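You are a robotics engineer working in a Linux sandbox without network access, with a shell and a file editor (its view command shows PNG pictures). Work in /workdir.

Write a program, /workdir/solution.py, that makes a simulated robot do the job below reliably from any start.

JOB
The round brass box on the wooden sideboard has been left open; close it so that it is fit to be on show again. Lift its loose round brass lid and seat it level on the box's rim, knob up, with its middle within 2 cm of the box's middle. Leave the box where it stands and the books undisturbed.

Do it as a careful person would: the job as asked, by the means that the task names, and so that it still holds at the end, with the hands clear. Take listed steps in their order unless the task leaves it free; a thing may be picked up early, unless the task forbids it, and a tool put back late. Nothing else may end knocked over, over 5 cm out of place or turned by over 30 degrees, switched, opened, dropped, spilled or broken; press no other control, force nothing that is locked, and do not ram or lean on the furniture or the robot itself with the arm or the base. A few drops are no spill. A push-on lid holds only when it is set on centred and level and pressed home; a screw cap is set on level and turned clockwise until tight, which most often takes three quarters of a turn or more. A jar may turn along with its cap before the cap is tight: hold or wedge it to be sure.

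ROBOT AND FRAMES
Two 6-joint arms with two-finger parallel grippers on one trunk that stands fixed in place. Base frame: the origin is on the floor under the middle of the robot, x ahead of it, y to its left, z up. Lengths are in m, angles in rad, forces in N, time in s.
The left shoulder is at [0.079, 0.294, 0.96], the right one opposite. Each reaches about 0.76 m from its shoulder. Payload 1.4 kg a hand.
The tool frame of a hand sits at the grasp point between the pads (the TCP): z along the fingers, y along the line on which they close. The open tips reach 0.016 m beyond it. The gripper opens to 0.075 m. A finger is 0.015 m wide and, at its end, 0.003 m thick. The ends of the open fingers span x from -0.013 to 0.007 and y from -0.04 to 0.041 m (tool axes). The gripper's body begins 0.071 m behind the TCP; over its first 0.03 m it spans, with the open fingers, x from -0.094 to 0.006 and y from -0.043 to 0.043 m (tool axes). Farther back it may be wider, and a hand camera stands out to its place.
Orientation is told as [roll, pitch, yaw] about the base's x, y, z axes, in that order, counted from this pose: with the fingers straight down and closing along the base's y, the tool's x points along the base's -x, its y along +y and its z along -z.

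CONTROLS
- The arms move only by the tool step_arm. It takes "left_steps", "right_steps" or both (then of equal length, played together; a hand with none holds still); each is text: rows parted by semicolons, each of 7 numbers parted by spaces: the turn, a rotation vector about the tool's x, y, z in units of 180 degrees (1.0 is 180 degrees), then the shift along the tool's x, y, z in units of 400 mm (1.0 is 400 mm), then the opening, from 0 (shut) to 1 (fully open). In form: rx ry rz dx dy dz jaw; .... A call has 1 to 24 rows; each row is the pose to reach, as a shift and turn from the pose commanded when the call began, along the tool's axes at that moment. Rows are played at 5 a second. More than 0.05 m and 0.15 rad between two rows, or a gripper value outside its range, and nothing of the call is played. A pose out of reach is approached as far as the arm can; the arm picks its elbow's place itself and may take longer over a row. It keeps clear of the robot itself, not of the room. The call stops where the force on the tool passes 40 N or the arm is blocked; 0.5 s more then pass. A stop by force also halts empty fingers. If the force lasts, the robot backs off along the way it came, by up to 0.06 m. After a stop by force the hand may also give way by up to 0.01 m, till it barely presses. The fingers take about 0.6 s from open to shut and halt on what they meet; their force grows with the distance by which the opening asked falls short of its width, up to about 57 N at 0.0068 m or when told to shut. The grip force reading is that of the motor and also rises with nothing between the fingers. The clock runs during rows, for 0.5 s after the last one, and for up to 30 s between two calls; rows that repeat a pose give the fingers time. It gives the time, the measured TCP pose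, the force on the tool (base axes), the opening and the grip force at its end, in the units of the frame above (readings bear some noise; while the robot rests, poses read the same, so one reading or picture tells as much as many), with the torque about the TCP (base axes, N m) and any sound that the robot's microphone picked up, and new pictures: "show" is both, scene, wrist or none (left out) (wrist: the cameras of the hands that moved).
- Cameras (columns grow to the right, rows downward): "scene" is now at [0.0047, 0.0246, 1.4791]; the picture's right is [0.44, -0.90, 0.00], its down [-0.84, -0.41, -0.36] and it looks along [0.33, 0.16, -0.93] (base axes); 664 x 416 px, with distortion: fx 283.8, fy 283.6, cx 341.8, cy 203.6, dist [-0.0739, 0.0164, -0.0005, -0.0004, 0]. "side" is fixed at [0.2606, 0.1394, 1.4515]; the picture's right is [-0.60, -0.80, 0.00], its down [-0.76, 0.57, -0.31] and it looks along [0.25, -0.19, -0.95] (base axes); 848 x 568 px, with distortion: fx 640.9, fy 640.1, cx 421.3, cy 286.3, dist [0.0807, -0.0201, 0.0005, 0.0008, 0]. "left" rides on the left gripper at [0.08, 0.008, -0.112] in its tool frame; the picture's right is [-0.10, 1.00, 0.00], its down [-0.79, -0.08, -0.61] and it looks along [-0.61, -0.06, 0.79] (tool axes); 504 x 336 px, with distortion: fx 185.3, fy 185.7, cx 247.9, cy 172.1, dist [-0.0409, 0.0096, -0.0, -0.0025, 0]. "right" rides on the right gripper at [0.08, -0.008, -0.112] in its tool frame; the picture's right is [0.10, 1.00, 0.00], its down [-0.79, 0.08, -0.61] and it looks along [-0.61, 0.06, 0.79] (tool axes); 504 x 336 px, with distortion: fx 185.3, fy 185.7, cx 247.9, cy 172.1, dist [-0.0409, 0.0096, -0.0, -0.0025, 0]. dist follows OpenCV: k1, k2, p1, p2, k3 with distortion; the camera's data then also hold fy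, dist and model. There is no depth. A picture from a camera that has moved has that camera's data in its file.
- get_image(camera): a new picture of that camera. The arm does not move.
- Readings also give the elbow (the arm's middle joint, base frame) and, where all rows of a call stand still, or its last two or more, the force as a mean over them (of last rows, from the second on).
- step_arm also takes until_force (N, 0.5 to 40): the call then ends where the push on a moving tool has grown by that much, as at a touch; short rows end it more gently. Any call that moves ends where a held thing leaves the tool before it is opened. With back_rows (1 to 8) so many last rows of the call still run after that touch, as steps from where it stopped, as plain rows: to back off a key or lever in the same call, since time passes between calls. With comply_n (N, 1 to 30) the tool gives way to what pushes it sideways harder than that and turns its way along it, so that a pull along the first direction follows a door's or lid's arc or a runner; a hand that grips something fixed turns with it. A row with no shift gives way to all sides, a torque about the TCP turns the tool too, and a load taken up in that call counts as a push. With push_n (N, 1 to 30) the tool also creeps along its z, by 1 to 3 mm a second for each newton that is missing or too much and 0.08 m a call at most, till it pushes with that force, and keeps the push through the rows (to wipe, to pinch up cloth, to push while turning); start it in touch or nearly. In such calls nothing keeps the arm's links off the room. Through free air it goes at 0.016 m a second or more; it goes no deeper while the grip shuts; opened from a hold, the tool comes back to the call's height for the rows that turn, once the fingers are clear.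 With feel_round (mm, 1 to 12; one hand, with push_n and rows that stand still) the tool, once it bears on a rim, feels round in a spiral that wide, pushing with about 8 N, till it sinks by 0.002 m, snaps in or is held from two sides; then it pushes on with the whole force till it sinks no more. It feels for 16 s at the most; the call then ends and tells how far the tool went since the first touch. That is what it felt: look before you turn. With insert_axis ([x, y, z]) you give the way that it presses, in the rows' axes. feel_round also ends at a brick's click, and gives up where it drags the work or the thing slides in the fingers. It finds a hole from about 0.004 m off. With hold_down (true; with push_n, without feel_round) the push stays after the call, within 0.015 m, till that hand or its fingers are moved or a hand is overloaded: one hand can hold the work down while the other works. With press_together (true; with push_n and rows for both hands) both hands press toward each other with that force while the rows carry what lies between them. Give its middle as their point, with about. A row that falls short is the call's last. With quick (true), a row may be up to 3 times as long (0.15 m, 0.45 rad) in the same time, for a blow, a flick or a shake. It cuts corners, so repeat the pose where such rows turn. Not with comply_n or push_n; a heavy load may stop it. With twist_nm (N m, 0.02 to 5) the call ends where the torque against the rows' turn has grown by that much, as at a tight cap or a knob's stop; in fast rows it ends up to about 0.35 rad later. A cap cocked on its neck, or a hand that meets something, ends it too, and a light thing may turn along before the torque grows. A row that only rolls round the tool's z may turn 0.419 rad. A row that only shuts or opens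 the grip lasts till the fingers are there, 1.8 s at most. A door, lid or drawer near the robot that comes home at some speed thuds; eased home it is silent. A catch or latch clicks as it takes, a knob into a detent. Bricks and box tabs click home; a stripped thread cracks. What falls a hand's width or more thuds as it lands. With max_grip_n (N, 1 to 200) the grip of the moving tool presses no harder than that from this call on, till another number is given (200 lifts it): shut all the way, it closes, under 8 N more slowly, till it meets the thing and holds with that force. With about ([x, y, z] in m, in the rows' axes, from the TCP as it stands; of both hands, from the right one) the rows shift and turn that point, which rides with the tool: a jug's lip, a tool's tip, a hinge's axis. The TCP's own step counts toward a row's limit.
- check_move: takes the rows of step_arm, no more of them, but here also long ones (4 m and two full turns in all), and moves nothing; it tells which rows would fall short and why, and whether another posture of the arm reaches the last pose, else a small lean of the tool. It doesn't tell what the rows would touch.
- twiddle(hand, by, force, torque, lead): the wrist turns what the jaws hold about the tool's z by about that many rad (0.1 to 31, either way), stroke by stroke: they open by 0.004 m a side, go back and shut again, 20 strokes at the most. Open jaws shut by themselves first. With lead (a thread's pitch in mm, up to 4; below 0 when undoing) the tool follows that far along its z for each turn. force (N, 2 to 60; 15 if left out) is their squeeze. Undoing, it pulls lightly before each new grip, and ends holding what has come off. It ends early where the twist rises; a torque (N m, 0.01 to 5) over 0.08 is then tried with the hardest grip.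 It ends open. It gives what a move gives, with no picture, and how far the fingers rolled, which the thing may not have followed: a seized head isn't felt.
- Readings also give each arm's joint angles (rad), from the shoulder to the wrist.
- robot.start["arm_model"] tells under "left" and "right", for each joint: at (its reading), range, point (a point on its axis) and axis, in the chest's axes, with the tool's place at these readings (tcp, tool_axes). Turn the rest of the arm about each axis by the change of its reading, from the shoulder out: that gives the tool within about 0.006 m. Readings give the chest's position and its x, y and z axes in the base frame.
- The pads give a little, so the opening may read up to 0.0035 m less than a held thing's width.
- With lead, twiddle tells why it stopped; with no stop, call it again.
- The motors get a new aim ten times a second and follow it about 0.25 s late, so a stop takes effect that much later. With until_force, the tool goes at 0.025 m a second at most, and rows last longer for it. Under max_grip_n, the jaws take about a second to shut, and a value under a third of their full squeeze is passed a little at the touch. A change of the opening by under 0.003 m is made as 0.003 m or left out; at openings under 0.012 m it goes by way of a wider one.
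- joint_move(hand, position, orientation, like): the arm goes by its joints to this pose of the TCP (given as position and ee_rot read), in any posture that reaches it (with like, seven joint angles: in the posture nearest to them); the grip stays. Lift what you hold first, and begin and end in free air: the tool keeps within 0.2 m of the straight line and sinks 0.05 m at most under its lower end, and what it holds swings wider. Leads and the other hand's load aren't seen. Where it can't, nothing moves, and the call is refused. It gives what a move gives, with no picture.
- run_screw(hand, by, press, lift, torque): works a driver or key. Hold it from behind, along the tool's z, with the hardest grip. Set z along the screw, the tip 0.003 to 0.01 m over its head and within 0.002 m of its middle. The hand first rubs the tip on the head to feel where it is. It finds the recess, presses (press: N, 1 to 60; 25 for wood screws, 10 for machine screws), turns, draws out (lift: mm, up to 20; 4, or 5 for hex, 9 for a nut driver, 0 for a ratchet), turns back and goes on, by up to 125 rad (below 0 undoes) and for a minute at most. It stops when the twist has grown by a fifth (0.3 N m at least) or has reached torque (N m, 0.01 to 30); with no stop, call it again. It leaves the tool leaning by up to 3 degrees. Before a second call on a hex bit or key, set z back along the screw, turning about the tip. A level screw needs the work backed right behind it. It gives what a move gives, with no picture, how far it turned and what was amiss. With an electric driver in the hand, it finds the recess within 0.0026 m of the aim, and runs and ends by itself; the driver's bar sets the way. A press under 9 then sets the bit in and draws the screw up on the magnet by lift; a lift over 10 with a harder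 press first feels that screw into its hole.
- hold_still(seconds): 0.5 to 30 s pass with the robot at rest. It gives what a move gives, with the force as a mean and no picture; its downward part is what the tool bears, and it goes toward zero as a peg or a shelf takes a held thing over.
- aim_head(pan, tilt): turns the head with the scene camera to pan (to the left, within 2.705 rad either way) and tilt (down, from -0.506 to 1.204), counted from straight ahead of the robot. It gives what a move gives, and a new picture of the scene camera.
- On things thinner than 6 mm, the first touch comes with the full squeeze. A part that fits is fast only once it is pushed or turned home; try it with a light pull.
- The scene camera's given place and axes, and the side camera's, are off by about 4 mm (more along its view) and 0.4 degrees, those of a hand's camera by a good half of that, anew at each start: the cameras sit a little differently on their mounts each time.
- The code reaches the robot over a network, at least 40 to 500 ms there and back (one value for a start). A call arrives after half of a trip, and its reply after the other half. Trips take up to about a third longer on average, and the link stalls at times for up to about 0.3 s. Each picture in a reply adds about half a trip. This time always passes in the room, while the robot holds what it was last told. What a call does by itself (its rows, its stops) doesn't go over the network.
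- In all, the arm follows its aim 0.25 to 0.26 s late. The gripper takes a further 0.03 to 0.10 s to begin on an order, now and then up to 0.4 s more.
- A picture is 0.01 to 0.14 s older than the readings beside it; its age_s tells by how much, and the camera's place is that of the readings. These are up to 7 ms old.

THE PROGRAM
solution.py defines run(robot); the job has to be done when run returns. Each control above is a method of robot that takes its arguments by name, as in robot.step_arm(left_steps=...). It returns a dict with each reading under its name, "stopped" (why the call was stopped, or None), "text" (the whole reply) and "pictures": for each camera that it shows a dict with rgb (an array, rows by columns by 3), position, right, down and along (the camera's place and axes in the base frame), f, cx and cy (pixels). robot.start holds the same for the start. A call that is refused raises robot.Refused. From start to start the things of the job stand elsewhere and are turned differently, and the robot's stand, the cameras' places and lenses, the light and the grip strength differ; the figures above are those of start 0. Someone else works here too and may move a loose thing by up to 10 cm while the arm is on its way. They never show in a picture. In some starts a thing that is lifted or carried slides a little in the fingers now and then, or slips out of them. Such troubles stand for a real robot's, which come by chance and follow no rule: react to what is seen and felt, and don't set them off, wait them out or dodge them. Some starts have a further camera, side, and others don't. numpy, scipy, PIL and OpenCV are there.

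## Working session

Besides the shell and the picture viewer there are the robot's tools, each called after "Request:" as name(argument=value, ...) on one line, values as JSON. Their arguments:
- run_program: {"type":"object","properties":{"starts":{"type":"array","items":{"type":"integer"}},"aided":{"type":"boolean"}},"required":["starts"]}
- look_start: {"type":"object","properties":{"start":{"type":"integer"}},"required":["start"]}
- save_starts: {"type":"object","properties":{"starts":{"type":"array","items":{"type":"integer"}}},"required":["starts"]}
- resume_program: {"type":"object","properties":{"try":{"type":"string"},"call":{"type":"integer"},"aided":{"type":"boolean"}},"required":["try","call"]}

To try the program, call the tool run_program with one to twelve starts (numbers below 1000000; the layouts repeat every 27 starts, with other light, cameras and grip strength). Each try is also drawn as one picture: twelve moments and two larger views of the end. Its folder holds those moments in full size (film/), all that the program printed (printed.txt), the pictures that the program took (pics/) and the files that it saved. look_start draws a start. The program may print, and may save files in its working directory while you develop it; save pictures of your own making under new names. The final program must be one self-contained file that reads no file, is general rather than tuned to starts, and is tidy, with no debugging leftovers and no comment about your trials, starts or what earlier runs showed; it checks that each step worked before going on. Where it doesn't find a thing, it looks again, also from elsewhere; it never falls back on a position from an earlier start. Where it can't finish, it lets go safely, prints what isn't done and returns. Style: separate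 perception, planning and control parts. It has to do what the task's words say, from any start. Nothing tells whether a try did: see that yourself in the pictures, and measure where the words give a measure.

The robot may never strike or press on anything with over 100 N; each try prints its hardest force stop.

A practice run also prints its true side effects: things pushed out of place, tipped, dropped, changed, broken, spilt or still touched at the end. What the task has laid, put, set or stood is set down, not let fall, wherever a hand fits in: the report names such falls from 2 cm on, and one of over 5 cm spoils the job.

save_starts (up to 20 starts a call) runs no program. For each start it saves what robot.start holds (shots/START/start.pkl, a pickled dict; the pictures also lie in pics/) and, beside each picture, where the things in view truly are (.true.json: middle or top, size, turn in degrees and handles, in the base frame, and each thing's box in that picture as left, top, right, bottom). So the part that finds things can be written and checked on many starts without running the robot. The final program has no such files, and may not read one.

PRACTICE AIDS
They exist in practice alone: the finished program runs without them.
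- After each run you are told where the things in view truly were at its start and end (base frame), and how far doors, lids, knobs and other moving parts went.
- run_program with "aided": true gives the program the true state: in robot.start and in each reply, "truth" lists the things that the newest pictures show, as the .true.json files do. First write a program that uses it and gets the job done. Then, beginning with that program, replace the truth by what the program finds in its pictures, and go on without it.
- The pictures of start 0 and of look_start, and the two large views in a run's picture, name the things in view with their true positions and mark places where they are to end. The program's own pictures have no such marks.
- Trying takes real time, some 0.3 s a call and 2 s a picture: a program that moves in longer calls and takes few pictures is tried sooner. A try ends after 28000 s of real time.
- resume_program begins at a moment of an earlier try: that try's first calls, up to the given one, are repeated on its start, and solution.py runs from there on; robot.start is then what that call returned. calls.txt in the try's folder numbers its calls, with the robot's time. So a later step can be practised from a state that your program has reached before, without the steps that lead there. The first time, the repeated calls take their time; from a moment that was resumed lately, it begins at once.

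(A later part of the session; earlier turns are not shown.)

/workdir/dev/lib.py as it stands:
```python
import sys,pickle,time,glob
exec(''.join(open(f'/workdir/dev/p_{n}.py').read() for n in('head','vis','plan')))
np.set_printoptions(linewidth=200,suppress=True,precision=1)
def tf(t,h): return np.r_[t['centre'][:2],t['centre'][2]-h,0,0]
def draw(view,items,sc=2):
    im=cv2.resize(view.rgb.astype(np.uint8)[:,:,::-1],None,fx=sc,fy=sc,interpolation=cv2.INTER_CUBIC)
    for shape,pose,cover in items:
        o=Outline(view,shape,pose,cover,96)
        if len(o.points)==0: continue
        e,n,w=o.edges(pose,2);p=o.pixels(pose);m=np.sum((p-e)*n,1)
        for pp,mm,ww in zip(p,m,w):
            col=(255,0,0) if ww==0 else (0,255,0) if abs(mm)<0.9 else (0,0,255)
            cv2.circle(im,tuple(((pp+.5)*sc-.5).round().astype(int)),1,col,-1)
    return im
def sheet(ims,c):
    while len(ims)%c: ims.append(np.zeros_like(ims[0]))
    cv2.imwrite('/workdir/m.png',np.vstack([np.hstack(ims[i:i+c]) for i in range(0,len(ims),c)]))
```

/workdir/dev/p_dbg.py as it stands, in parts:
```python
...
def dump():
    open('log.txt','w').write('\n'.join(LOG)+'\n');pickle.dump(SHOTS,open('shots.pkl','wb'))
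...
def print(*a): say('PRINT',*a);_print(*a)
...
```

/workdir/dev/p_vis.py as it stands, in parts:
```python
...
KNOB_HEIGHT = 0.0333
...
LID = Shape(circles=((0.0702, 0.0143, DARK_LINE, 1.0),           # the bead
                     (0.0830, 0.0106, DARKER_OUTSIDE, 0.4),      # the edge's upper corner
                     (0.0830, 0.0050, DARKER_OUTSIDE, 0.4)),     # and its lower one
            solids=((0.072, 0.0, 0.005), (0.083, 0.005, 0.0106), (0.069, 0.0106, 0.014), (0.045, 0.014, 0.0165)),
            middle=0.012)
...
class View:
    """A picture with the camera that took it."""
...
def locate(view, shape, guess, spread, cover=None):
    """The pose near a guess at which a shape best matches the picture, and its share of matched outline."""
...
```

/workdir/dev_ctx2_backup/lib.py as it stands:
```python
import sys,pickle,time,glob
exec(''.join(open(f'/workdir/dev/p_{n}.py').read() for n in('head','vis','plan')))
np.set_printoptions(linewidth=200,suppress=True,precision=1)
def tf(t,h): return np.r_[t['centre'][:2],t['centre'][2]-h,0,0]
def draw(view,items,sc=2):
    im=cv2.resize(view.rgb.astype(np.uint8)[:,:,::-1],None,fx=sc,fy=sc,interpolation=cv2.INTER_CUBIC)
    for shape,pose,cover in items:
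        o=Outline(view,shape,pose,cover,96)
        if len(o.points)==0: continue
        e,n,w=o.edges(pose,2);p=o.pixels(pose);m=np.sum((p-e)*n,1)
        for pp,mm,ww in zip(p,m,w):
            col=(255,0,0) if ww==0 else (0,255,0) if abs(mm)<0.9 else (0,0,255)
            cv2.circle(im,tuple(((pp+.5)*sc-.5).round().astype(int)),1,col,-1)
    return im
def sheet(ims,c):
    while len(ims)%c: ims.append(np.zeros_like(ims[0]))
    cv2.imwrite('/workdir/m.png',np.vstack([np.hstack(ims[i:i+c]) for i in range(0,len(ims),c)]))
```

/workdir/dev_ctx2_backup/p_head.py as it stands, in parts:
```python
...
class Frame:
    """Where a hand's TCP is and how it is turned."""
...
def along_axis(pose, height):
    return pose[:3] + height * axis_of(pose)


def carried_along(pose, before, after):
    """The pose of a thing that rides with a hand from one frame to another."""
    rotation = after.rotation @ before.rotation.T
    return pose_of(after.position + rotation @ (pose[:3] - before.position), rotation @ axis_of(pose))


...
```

View /workdir/m.png

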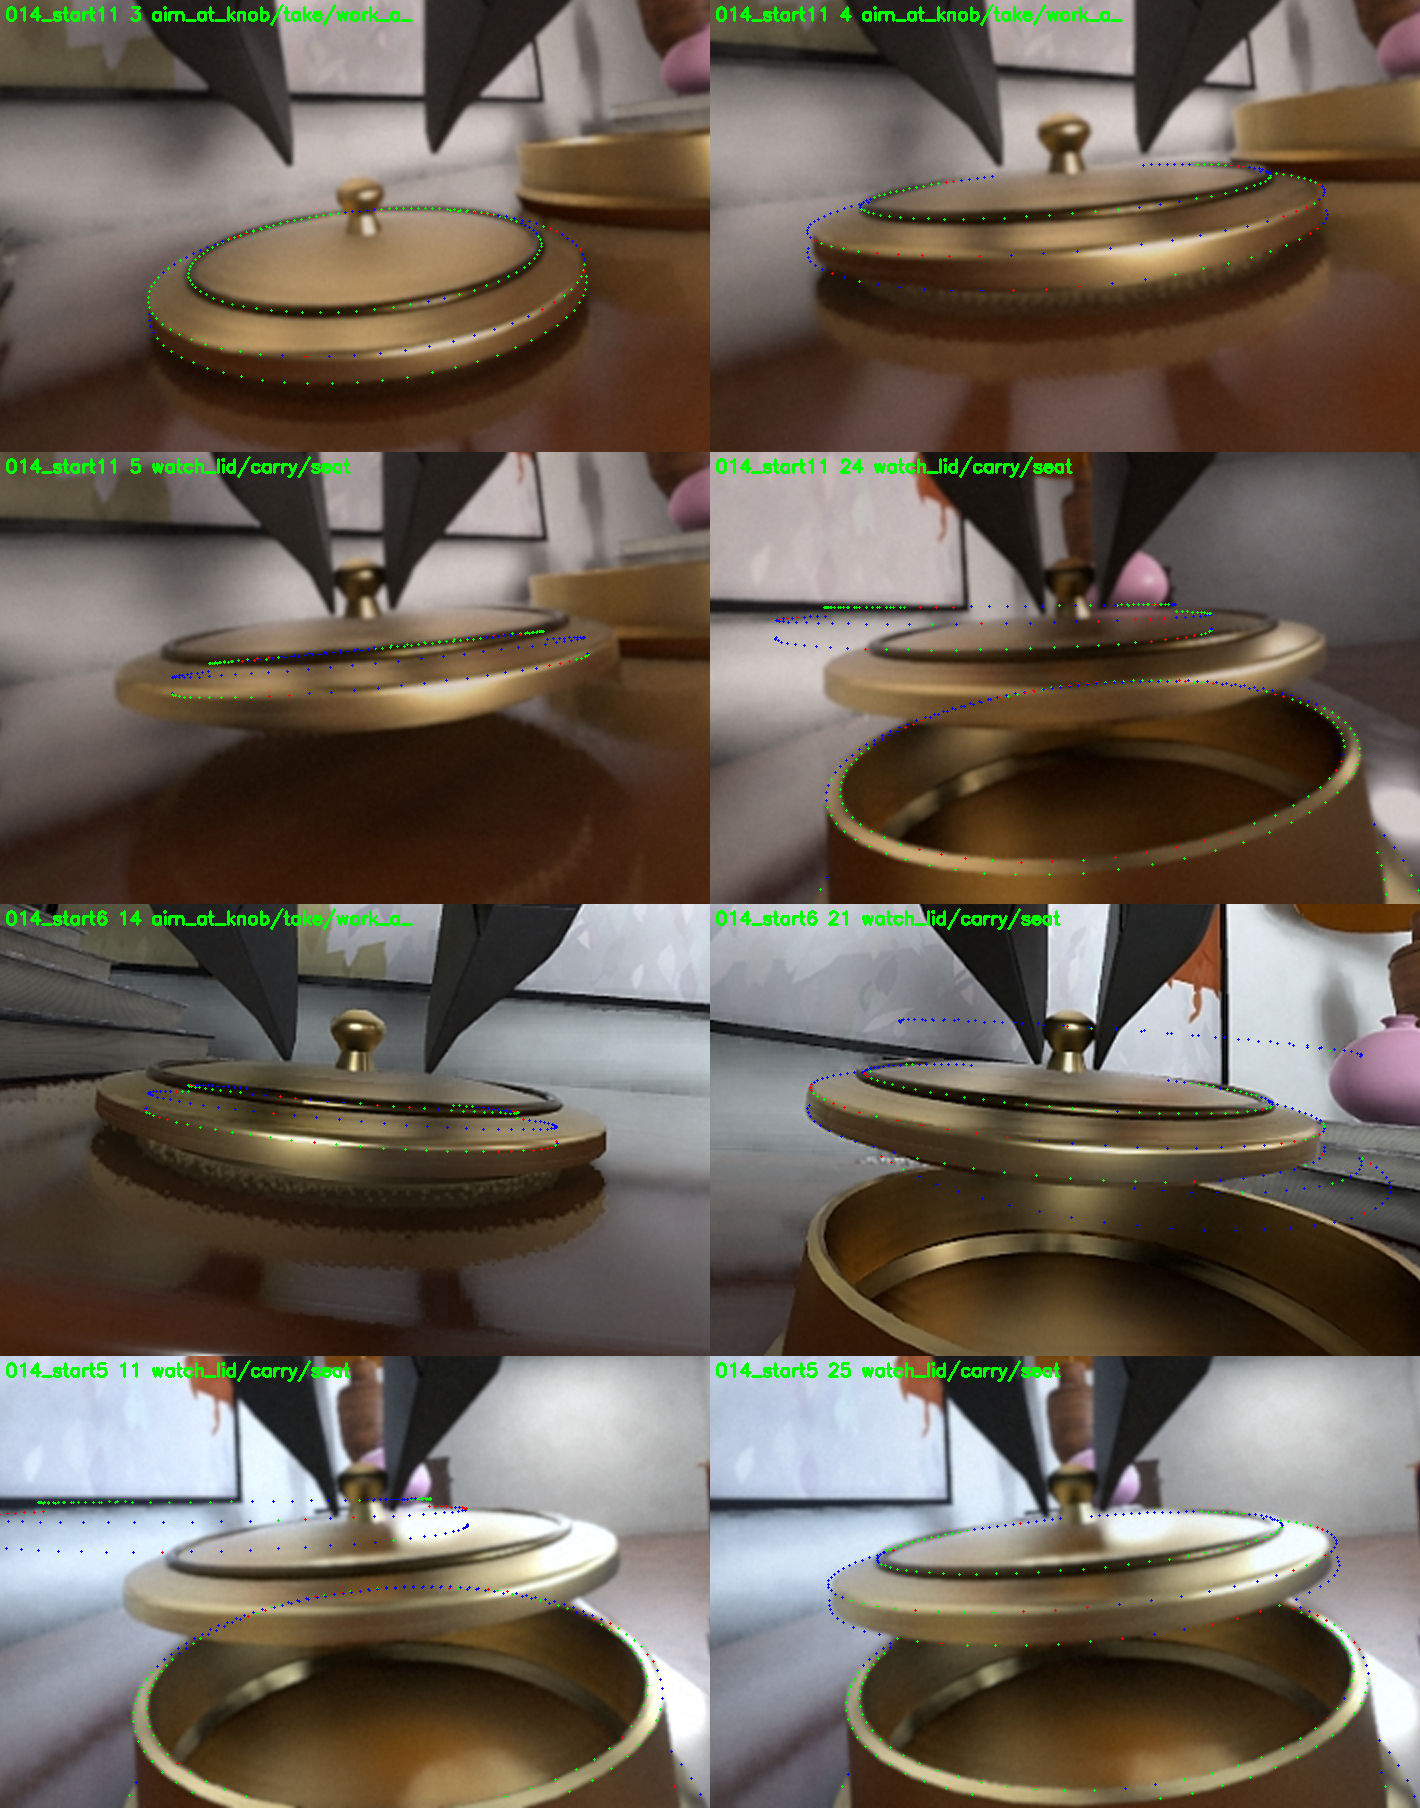

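```bash
cd /workdir; cat > dev/t_ref.py <<'EOF'
from lib import *
# reference lid poses for approach and held shots, by tight sequential tracking
import os
REF=pickle.load(open('dev/ref.pkl','rb')) if os.path.exists('dev/ref.pkl') else {}
for run in sys.argv[1:]:
    S=pickle.load(open(f'runs/{run}/shots.pkl','rb'));prev=None
    for i,s in enumerate(S):
        v=View(s['pic']);H=Frame(*s['hand']);fits=[f for f in s['fits'] if 'lid' in f[0]]
        if not fits: continue
        _,g,p,_=fits[0];held='watch' in s['tag']
        if 'inspect' in s['tag'] or ('aim' in s['tag'] and prev and 'inspect' in prev[2]):
            prev=(p,H,s['tag']) if p is not None else None
            if p is not None: REF[run,i]=p
            continue
        if prev is None: continue
        e=carried_along(prev[0],prev[1],H) if held else prev[0]
        best=[]
        for sx in (0,-.04,.04,-.08,.08):
          for sy in (0,-.04,.04,-.08,.08):
            if not held and (sx or sy): continue
            g=e+np.array([-sx*KNOB_HEIGHT,-sy*KNOB_HEIGHT,0,sx,sy])
            p,m=locate(v,LID,g,(.002,.002,.002,.015,.015))
            dk=along_axis(p,KNOB_HEIGHT)-along_axis(e,KNOB_HEIGHT)
            best.append((m-0.02*(np.linalg.norm(dk)/.003)**2,m,p,dk))
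        _,m,p,dk=max(best,key=lambda b:b[0])
        REF[run,i]=p;prev=(p,H,s['tag'])
        print(run,i,s['tag'][:14],'m%.2f'%m,'dknob tool',H.rotation.T@dk*1e3,'dslope',np.degrees(p[3:]-e[3:]),'knob',H.rotation.T@(along_axis(p,KNOB_HEIGHT)-H.position)*1e3)
pickle.dump(REF,open('dev/ref.pkl','wb'))
EOF
time python dev/t_ref.py $(cd runs; ls -d 012_* 013_* 014_*) | grep -v aim_at
```

```text
012_start22 2 take m0.96 dknob tool [-0.2 -1.6  1.3] dslope [-0.   0.1] knob [ 7.4  1.4 52.5]
012_start22 3 take m0.75 dknob tool [-0.5  3.2 -0.4] dslope [-0.1 -0. ] knob [-2.5  1.2  9.4]
012_start22 4 watch_lid/carr m0.72 dknob tool [-1.9  0.   0.2] dslope [-0.3  0.2] knob [-4.4  1.2  9.7]
012_start22 5 watch_lid/seat m0.74 dknob tool [-0.4 -0.   0.2] dslope [-0.3  0.7] knob [-4.8  1.2  9.9]
012_start22 6 watch_lid/seat m0.73 dknob tool [ 0.  -0.4 -0.2] dslope [ 0.1 -0.5] knob [-4.8  0.8  9.7]
012_start22 7 watch_lid/seat m0.75 dknob tool [ 0.4 -0.2  0.2] dslope [ 0.1 -0.4] knob [-4.4  0.6  9.9]
012_start22 8 watch_lid/seat m0.75 dknob tool [-0.   0.3 -0.2] dslope [ 0.2 -0.2] knob [-4.4  1.   9.7]
012_start22 9 is_closed m0.08 dknob tool [ 5.4 -1.9 -2.9] dslope [-0.3  0. ] knob [29.9 -1.  89.4]
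012_start22 12 take m0.87 dknob tool [ 0.4 -0.9  1.6] dslope [0.3 0.1] knob [ 3.5 -3.8 52. ]
012_start22 13 take m0.74 dknob tool [-0.3  0.9 -0.2] dslope [-0.   0.1] knob [-4.7 -1.8 10. ]
012_start22 14 watch_lid/carr m0.77 dknob tool [-0.3  1.8 -0.6] dslope [-0.5 -0.5] knob [-5.  -0.1  9.5]
012_start22 15 watch_lid/seat m0.77 dknob tool [-0.   1.5 -0.6] dslope [-0.  -0.2] knob [-5.   1.4  8.9]
012_start22 16 is_closed m0.07 dknob tool [ 1.3  0.7 -0.1] dslope [-0.1  0.1] knob [ 8.6  1.1 94.8]
013_start0 2 take m0.85 dknob tool [ 0.8 -3.7 -0.9] dslope [-0.1 -0.1] knob [ 4.8 -2.1 41.4]
013_start0 3 take m0.71 dknob tool [-0.2 -1.  -0.2] dslope [-0.  -0.1] knob [-3.6 -1.7  5.4]
013_start0 4 watch_lid/carr m0.77 dknob tool [ 0.8  1.3 -0.3] dslope [ 0. -0.] knob [-2.8 -0.4  5.1]
013_start0 5 watch_lid/seat m0.77 dknob tool [-0.2  0.1  0.3] dslope [-0.2  0.3] knob [-3.  -0.3  5.4]
013_start0 6 watch_lid/seat m0.78 dknob tool [ 0.   0.4 -0.4] dslope [-0.  -0.1] knob [-2.9  0.1  4.9]
013_start19 1 take m0.76 dknob tool [ 3.3  0.1 -8.4] dslope [-0.6 -0.1] knob [13.9  2.3 33.4]
013_start19 2 take m0.47 dknob tool [ 1.5  2.3 -0.8] dslope [ 0.1 -0.1] knob [-4.1  1.5  9.8]
013_start21 4 take m0.05 dknob tool [-1.4  0.6 -1.3] dslope [ 0.1 -0.1] knob [ 4.1  1.  40.2]
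013_start21 7 take m0.87 dknob tool [-2.1 -2.3  1.7] dslope [-0.5 -0.8] knob [ 2.8 -2.7 44.1]
013_start21 8 take m0.71 dknob tool [-0.9 -2.6 -0.3] dslope [-0.1  0. ] knob [-2.5 -3.1  4.4]
013_start21 9 watch_lid/carr m0.68 dknob tool [0.7 0.4 0.5] dslope [0.4 0.5] knob [-1.8 -2.6  4.9]
013_start21 10 watch_lid/seat m0.69 dknob tool [ 0.  -0.1 -0.2] dslope [0.  0.1] knob [-1.8 -2.7  4.8]
013_start21 11 watch_lid/seat m0.69 dknob tool [-0.2 -0.2  0.2] dslope [-0.2 -0.2] knob [-2.  -2.9  4.9]
013_start21 12 watch_lid/seat m0.69 dknob tool [ 0.1  0.1 -0.2] dslope [0.1 0.1] knob [-1.9 -2.8  4.7]
013_start21 13 watch_lid/seat m0.69 dknob tool [ 0.1  0.  -0.1] dslope [ 0.1 -0.1] knob [-1.8 -2.7  4.7]
013_start25 3 take m0.57 dknob tool [ 2.6  2.5 -5.6] dslope [ 0.1 -1.4] knob [12.6  2.7 34.7]
013_start25 7 take m0.54 dknob tool [ 2.9  4.6 -5.4] dslope [-0.3 -1.4] knob [15.3  5.  34.3]
013_start25 11 take m0.51 dknob tool [ 2.2  0.7 -0.7] dslope [ 0.2 -1.7] knob [13.4  3.3 39.3]
013_start25 15 take m0.74 dknob tool [ 3.6  3.8 -9.8] dslope [ 0.2 -0.8] knob [14.3  5.2 31.7]
013_start25 16 take m0.55 dknob tool [ 1.8  3.9 -2.2] dslope [0.3 0.2] knob [0.6 4.1 7.7]
014_start11 5 watch_lid/carr m0.49 dknob tool [-2.7 -2.  -0.6] dslope [-0.5  0.2] knob [-4.8  1.5  9.1]
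014_start11 17 watch_lid/carr m0.50 dknob tool [-2.5 -2.8 -0.7] dslope [-0.9  0.1] knob [-4.1  1.2  7.4]
014_start11 23 watch_lid/carr m0.55 dknob tool [-0.1 -1.  -0.4] dslope [ 0.1 -0.1] knob [-3.7  2.3  9.7]
014_start11 24 watch_lid/carr m0.50 dknob tool [-0.3 -0.7 -1. ] dslope [-0.7 -0.7] knob [-4.   1.6  8.7]
014_start11 25 watch_lid/seat m0.52 dknob tool [-0.4  0.2 -0.1] dslope [ 0.2 -0.3] knob [-4.4  1.8  8.7]
014_start11 31 watch_lid/carr m0.52 dknob tool [-1.5 -0.6 -0.4] dslope [-0.6 -0.2] knob [-5.1  1.2  8.7]
014_start11 32 watch_lid/carr m0.48 dknob tool [ 0.9  0.6 -1.1] dslope [0.2 0. ] knob [-4.2  1.8  7.5]
014_start11 33 watch_lid/seat m0.51 dknob tool [-0.8  0.2 -0.1] dslope [-0.2 -0. ] knob [-5.   2.   7.5]
014_start25 5 watch_lid/carr m0.69 dknob tool [-2.   3.4 -0. ] dslope [-1.3  0.4] knob [-2.2  0.3  2.5]
014_start25 6 watch_lid/carr m0.71 dknob tool [0.3 0.4 0.4] dslope [ 0.1 -0.4] knob [-1.9  0.7  3. ]
014_start25 13 watch_lid/carr m0.48 dknob tool [ 3.7 -1.1 -0. ] dslope [0.5 0.5] knob [-4.1 -0.8  8.7]
014_start25 19 watch_lid/carr m0.58 dknob tool [-0.5 -3.7 -0.9] dslope [-0.4 -0.1] knob [-2.6 -1.6  7.8]
014_start25 25 watch_lid/carr m0.59 dknob tool [-0.4 -2.7 -1.4] dslope [-0.4 -0.2] knob [-2.3 -1.4  6.3]
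014_start25 26 watch_lid/carr m0.56 dknob tool [-3.1 -0.4  1.1] dslope [ 1.1 -3.5] knob [-5.4 -1.8  7.5]
014_start5 10 watch_lid/carr m0.55 dknob tool [-1.2 -2.8  0.2] dslope [-0.5  0. ] knob [-4.3 -0.5  9.3]
014_start5 11 watch_lid/carr m0.49 dknob tool [-0.7 -1.   0.7] dslope [-0.4  0.5] knob [-5.  -1.5 10. ]
014_start5 12 watch_lid/seat m0.48 dknob tool [ 1.1  0.6 -0.7] dslope [2.1 2.3] knob [-3.9 -0.9  9.3]
014_start5 18 watch_lid/carr m0.50 dknob tool [ 0.9 -1.2 -0. ] dslope [0.4 0.2] knob [-3.1  0.5  9.4]
014_start5 24 watch_lid/carr m0.51 dknob tool [-0.7 -1.6  0.6] dslope [-0.3  0.2] knob [-4.3 -0.4  9.8]
014_start5 25 watch_lid/carr m0.48 dknob tool [-0.3 -1.1 -0.2] dslope [-0.3  0.1] knob [-4.6 -1.4  9.6]
014_start5 26 watch_lid/seat m0.48 dknob tool [ 1.1  0.5 -0.4] dslope [ 0.3 -0.2] knob [-3.5 -0.9  9.2]
014_start6 8 watch_lid/carr m0.35 dknob tool [-3.6 -0.8 -0.9] dslope [ 0.9 -0.2] knob [-3.4 -0.4  8.9]
014_start6 9 watch_lid/carr m0.36 dknob tool [0.9 0.2 0.1] dslope [ 0.2 -0.1] knob [-2.5 -0.3  9. ]
014_start6 20 watch_lid/carr m0.54 dknob tool [-0.8 -1.5  0.4] dslope [-0.4 -0.1] knob [-2.7 -0.7  7.5]
014_start6 21 watch_lid/carr m0.42 dknob tool [1.4 0.4 1. ] dslope [ 4.6 -1. ] knob [-1.4 -0.3  8.5]
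014_start9 5 watch_lid/carr m0.73 dknob tool [ 1.   1.6 -0.4] dslope [ 0.  -0.5] knob [-3.   0.4  5.4]
014_start9 6 watch_lid/carr m0.74 dknob tool [-0.2  0.7  0.2] dslope [-0.4  0.4] knob [-3.2  1.   5.6]
014_start9 12 watch_lid/carr m0.69 dknob tool [-0.4 -0.2 -0.4] dslope [-0.5  0. ] knob [-1.5 -0.8  3.5]
014_start9 13 watch_lid/carr m0.66 dknob tool [-0.5  0.4 -0.1] dslope [-0.  -0.1] knob [-2.  -0.5  3.4]
014_start9 14 watch_lid/seat m0.67 dknob tool [ 0.9 -0.6 -0. ] dslope [0.2 0.1] knob [-1.1 -1.   3.3]
real	3m36.665s
user	3m25.326s
sys	0m21.827s
```

```bash
cd /workdir; cat > dev/t_y.py <<'EOF'
from lib import *
REF=pickle.load(open('dev/ref.pkl','rb'));ims=[]
for a in sys.argv[1:]:
    run,idx=a.split(':');S=pickle.load(open(f'runs/{run}/shots.pkl','rb'))
    for i in map(int,idx.split(',')):
        v=View(S[i]['pic']);y=(v.rgb[...,:2].min(2)-v.rgb[...,2])
        c=lambda im:np.ascontiguousarray(cv2.rotate(im,cv2.ROTATE_180)[300:560,190:820])
        ims.append(c(draw(v,[(LID,REF[run,i],None)])))
        v.rgb=np.repeat(np.clip(y*2.5+50,0,255)[...,None],3,2);ims.append(c(draw(v,[])))
sheet(ims,2)
EOF
python dev/t_y.py 014_start11:24 014_start6:8,9,21 014_start5:25 014_start25:13
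```

```text
(no output)
```

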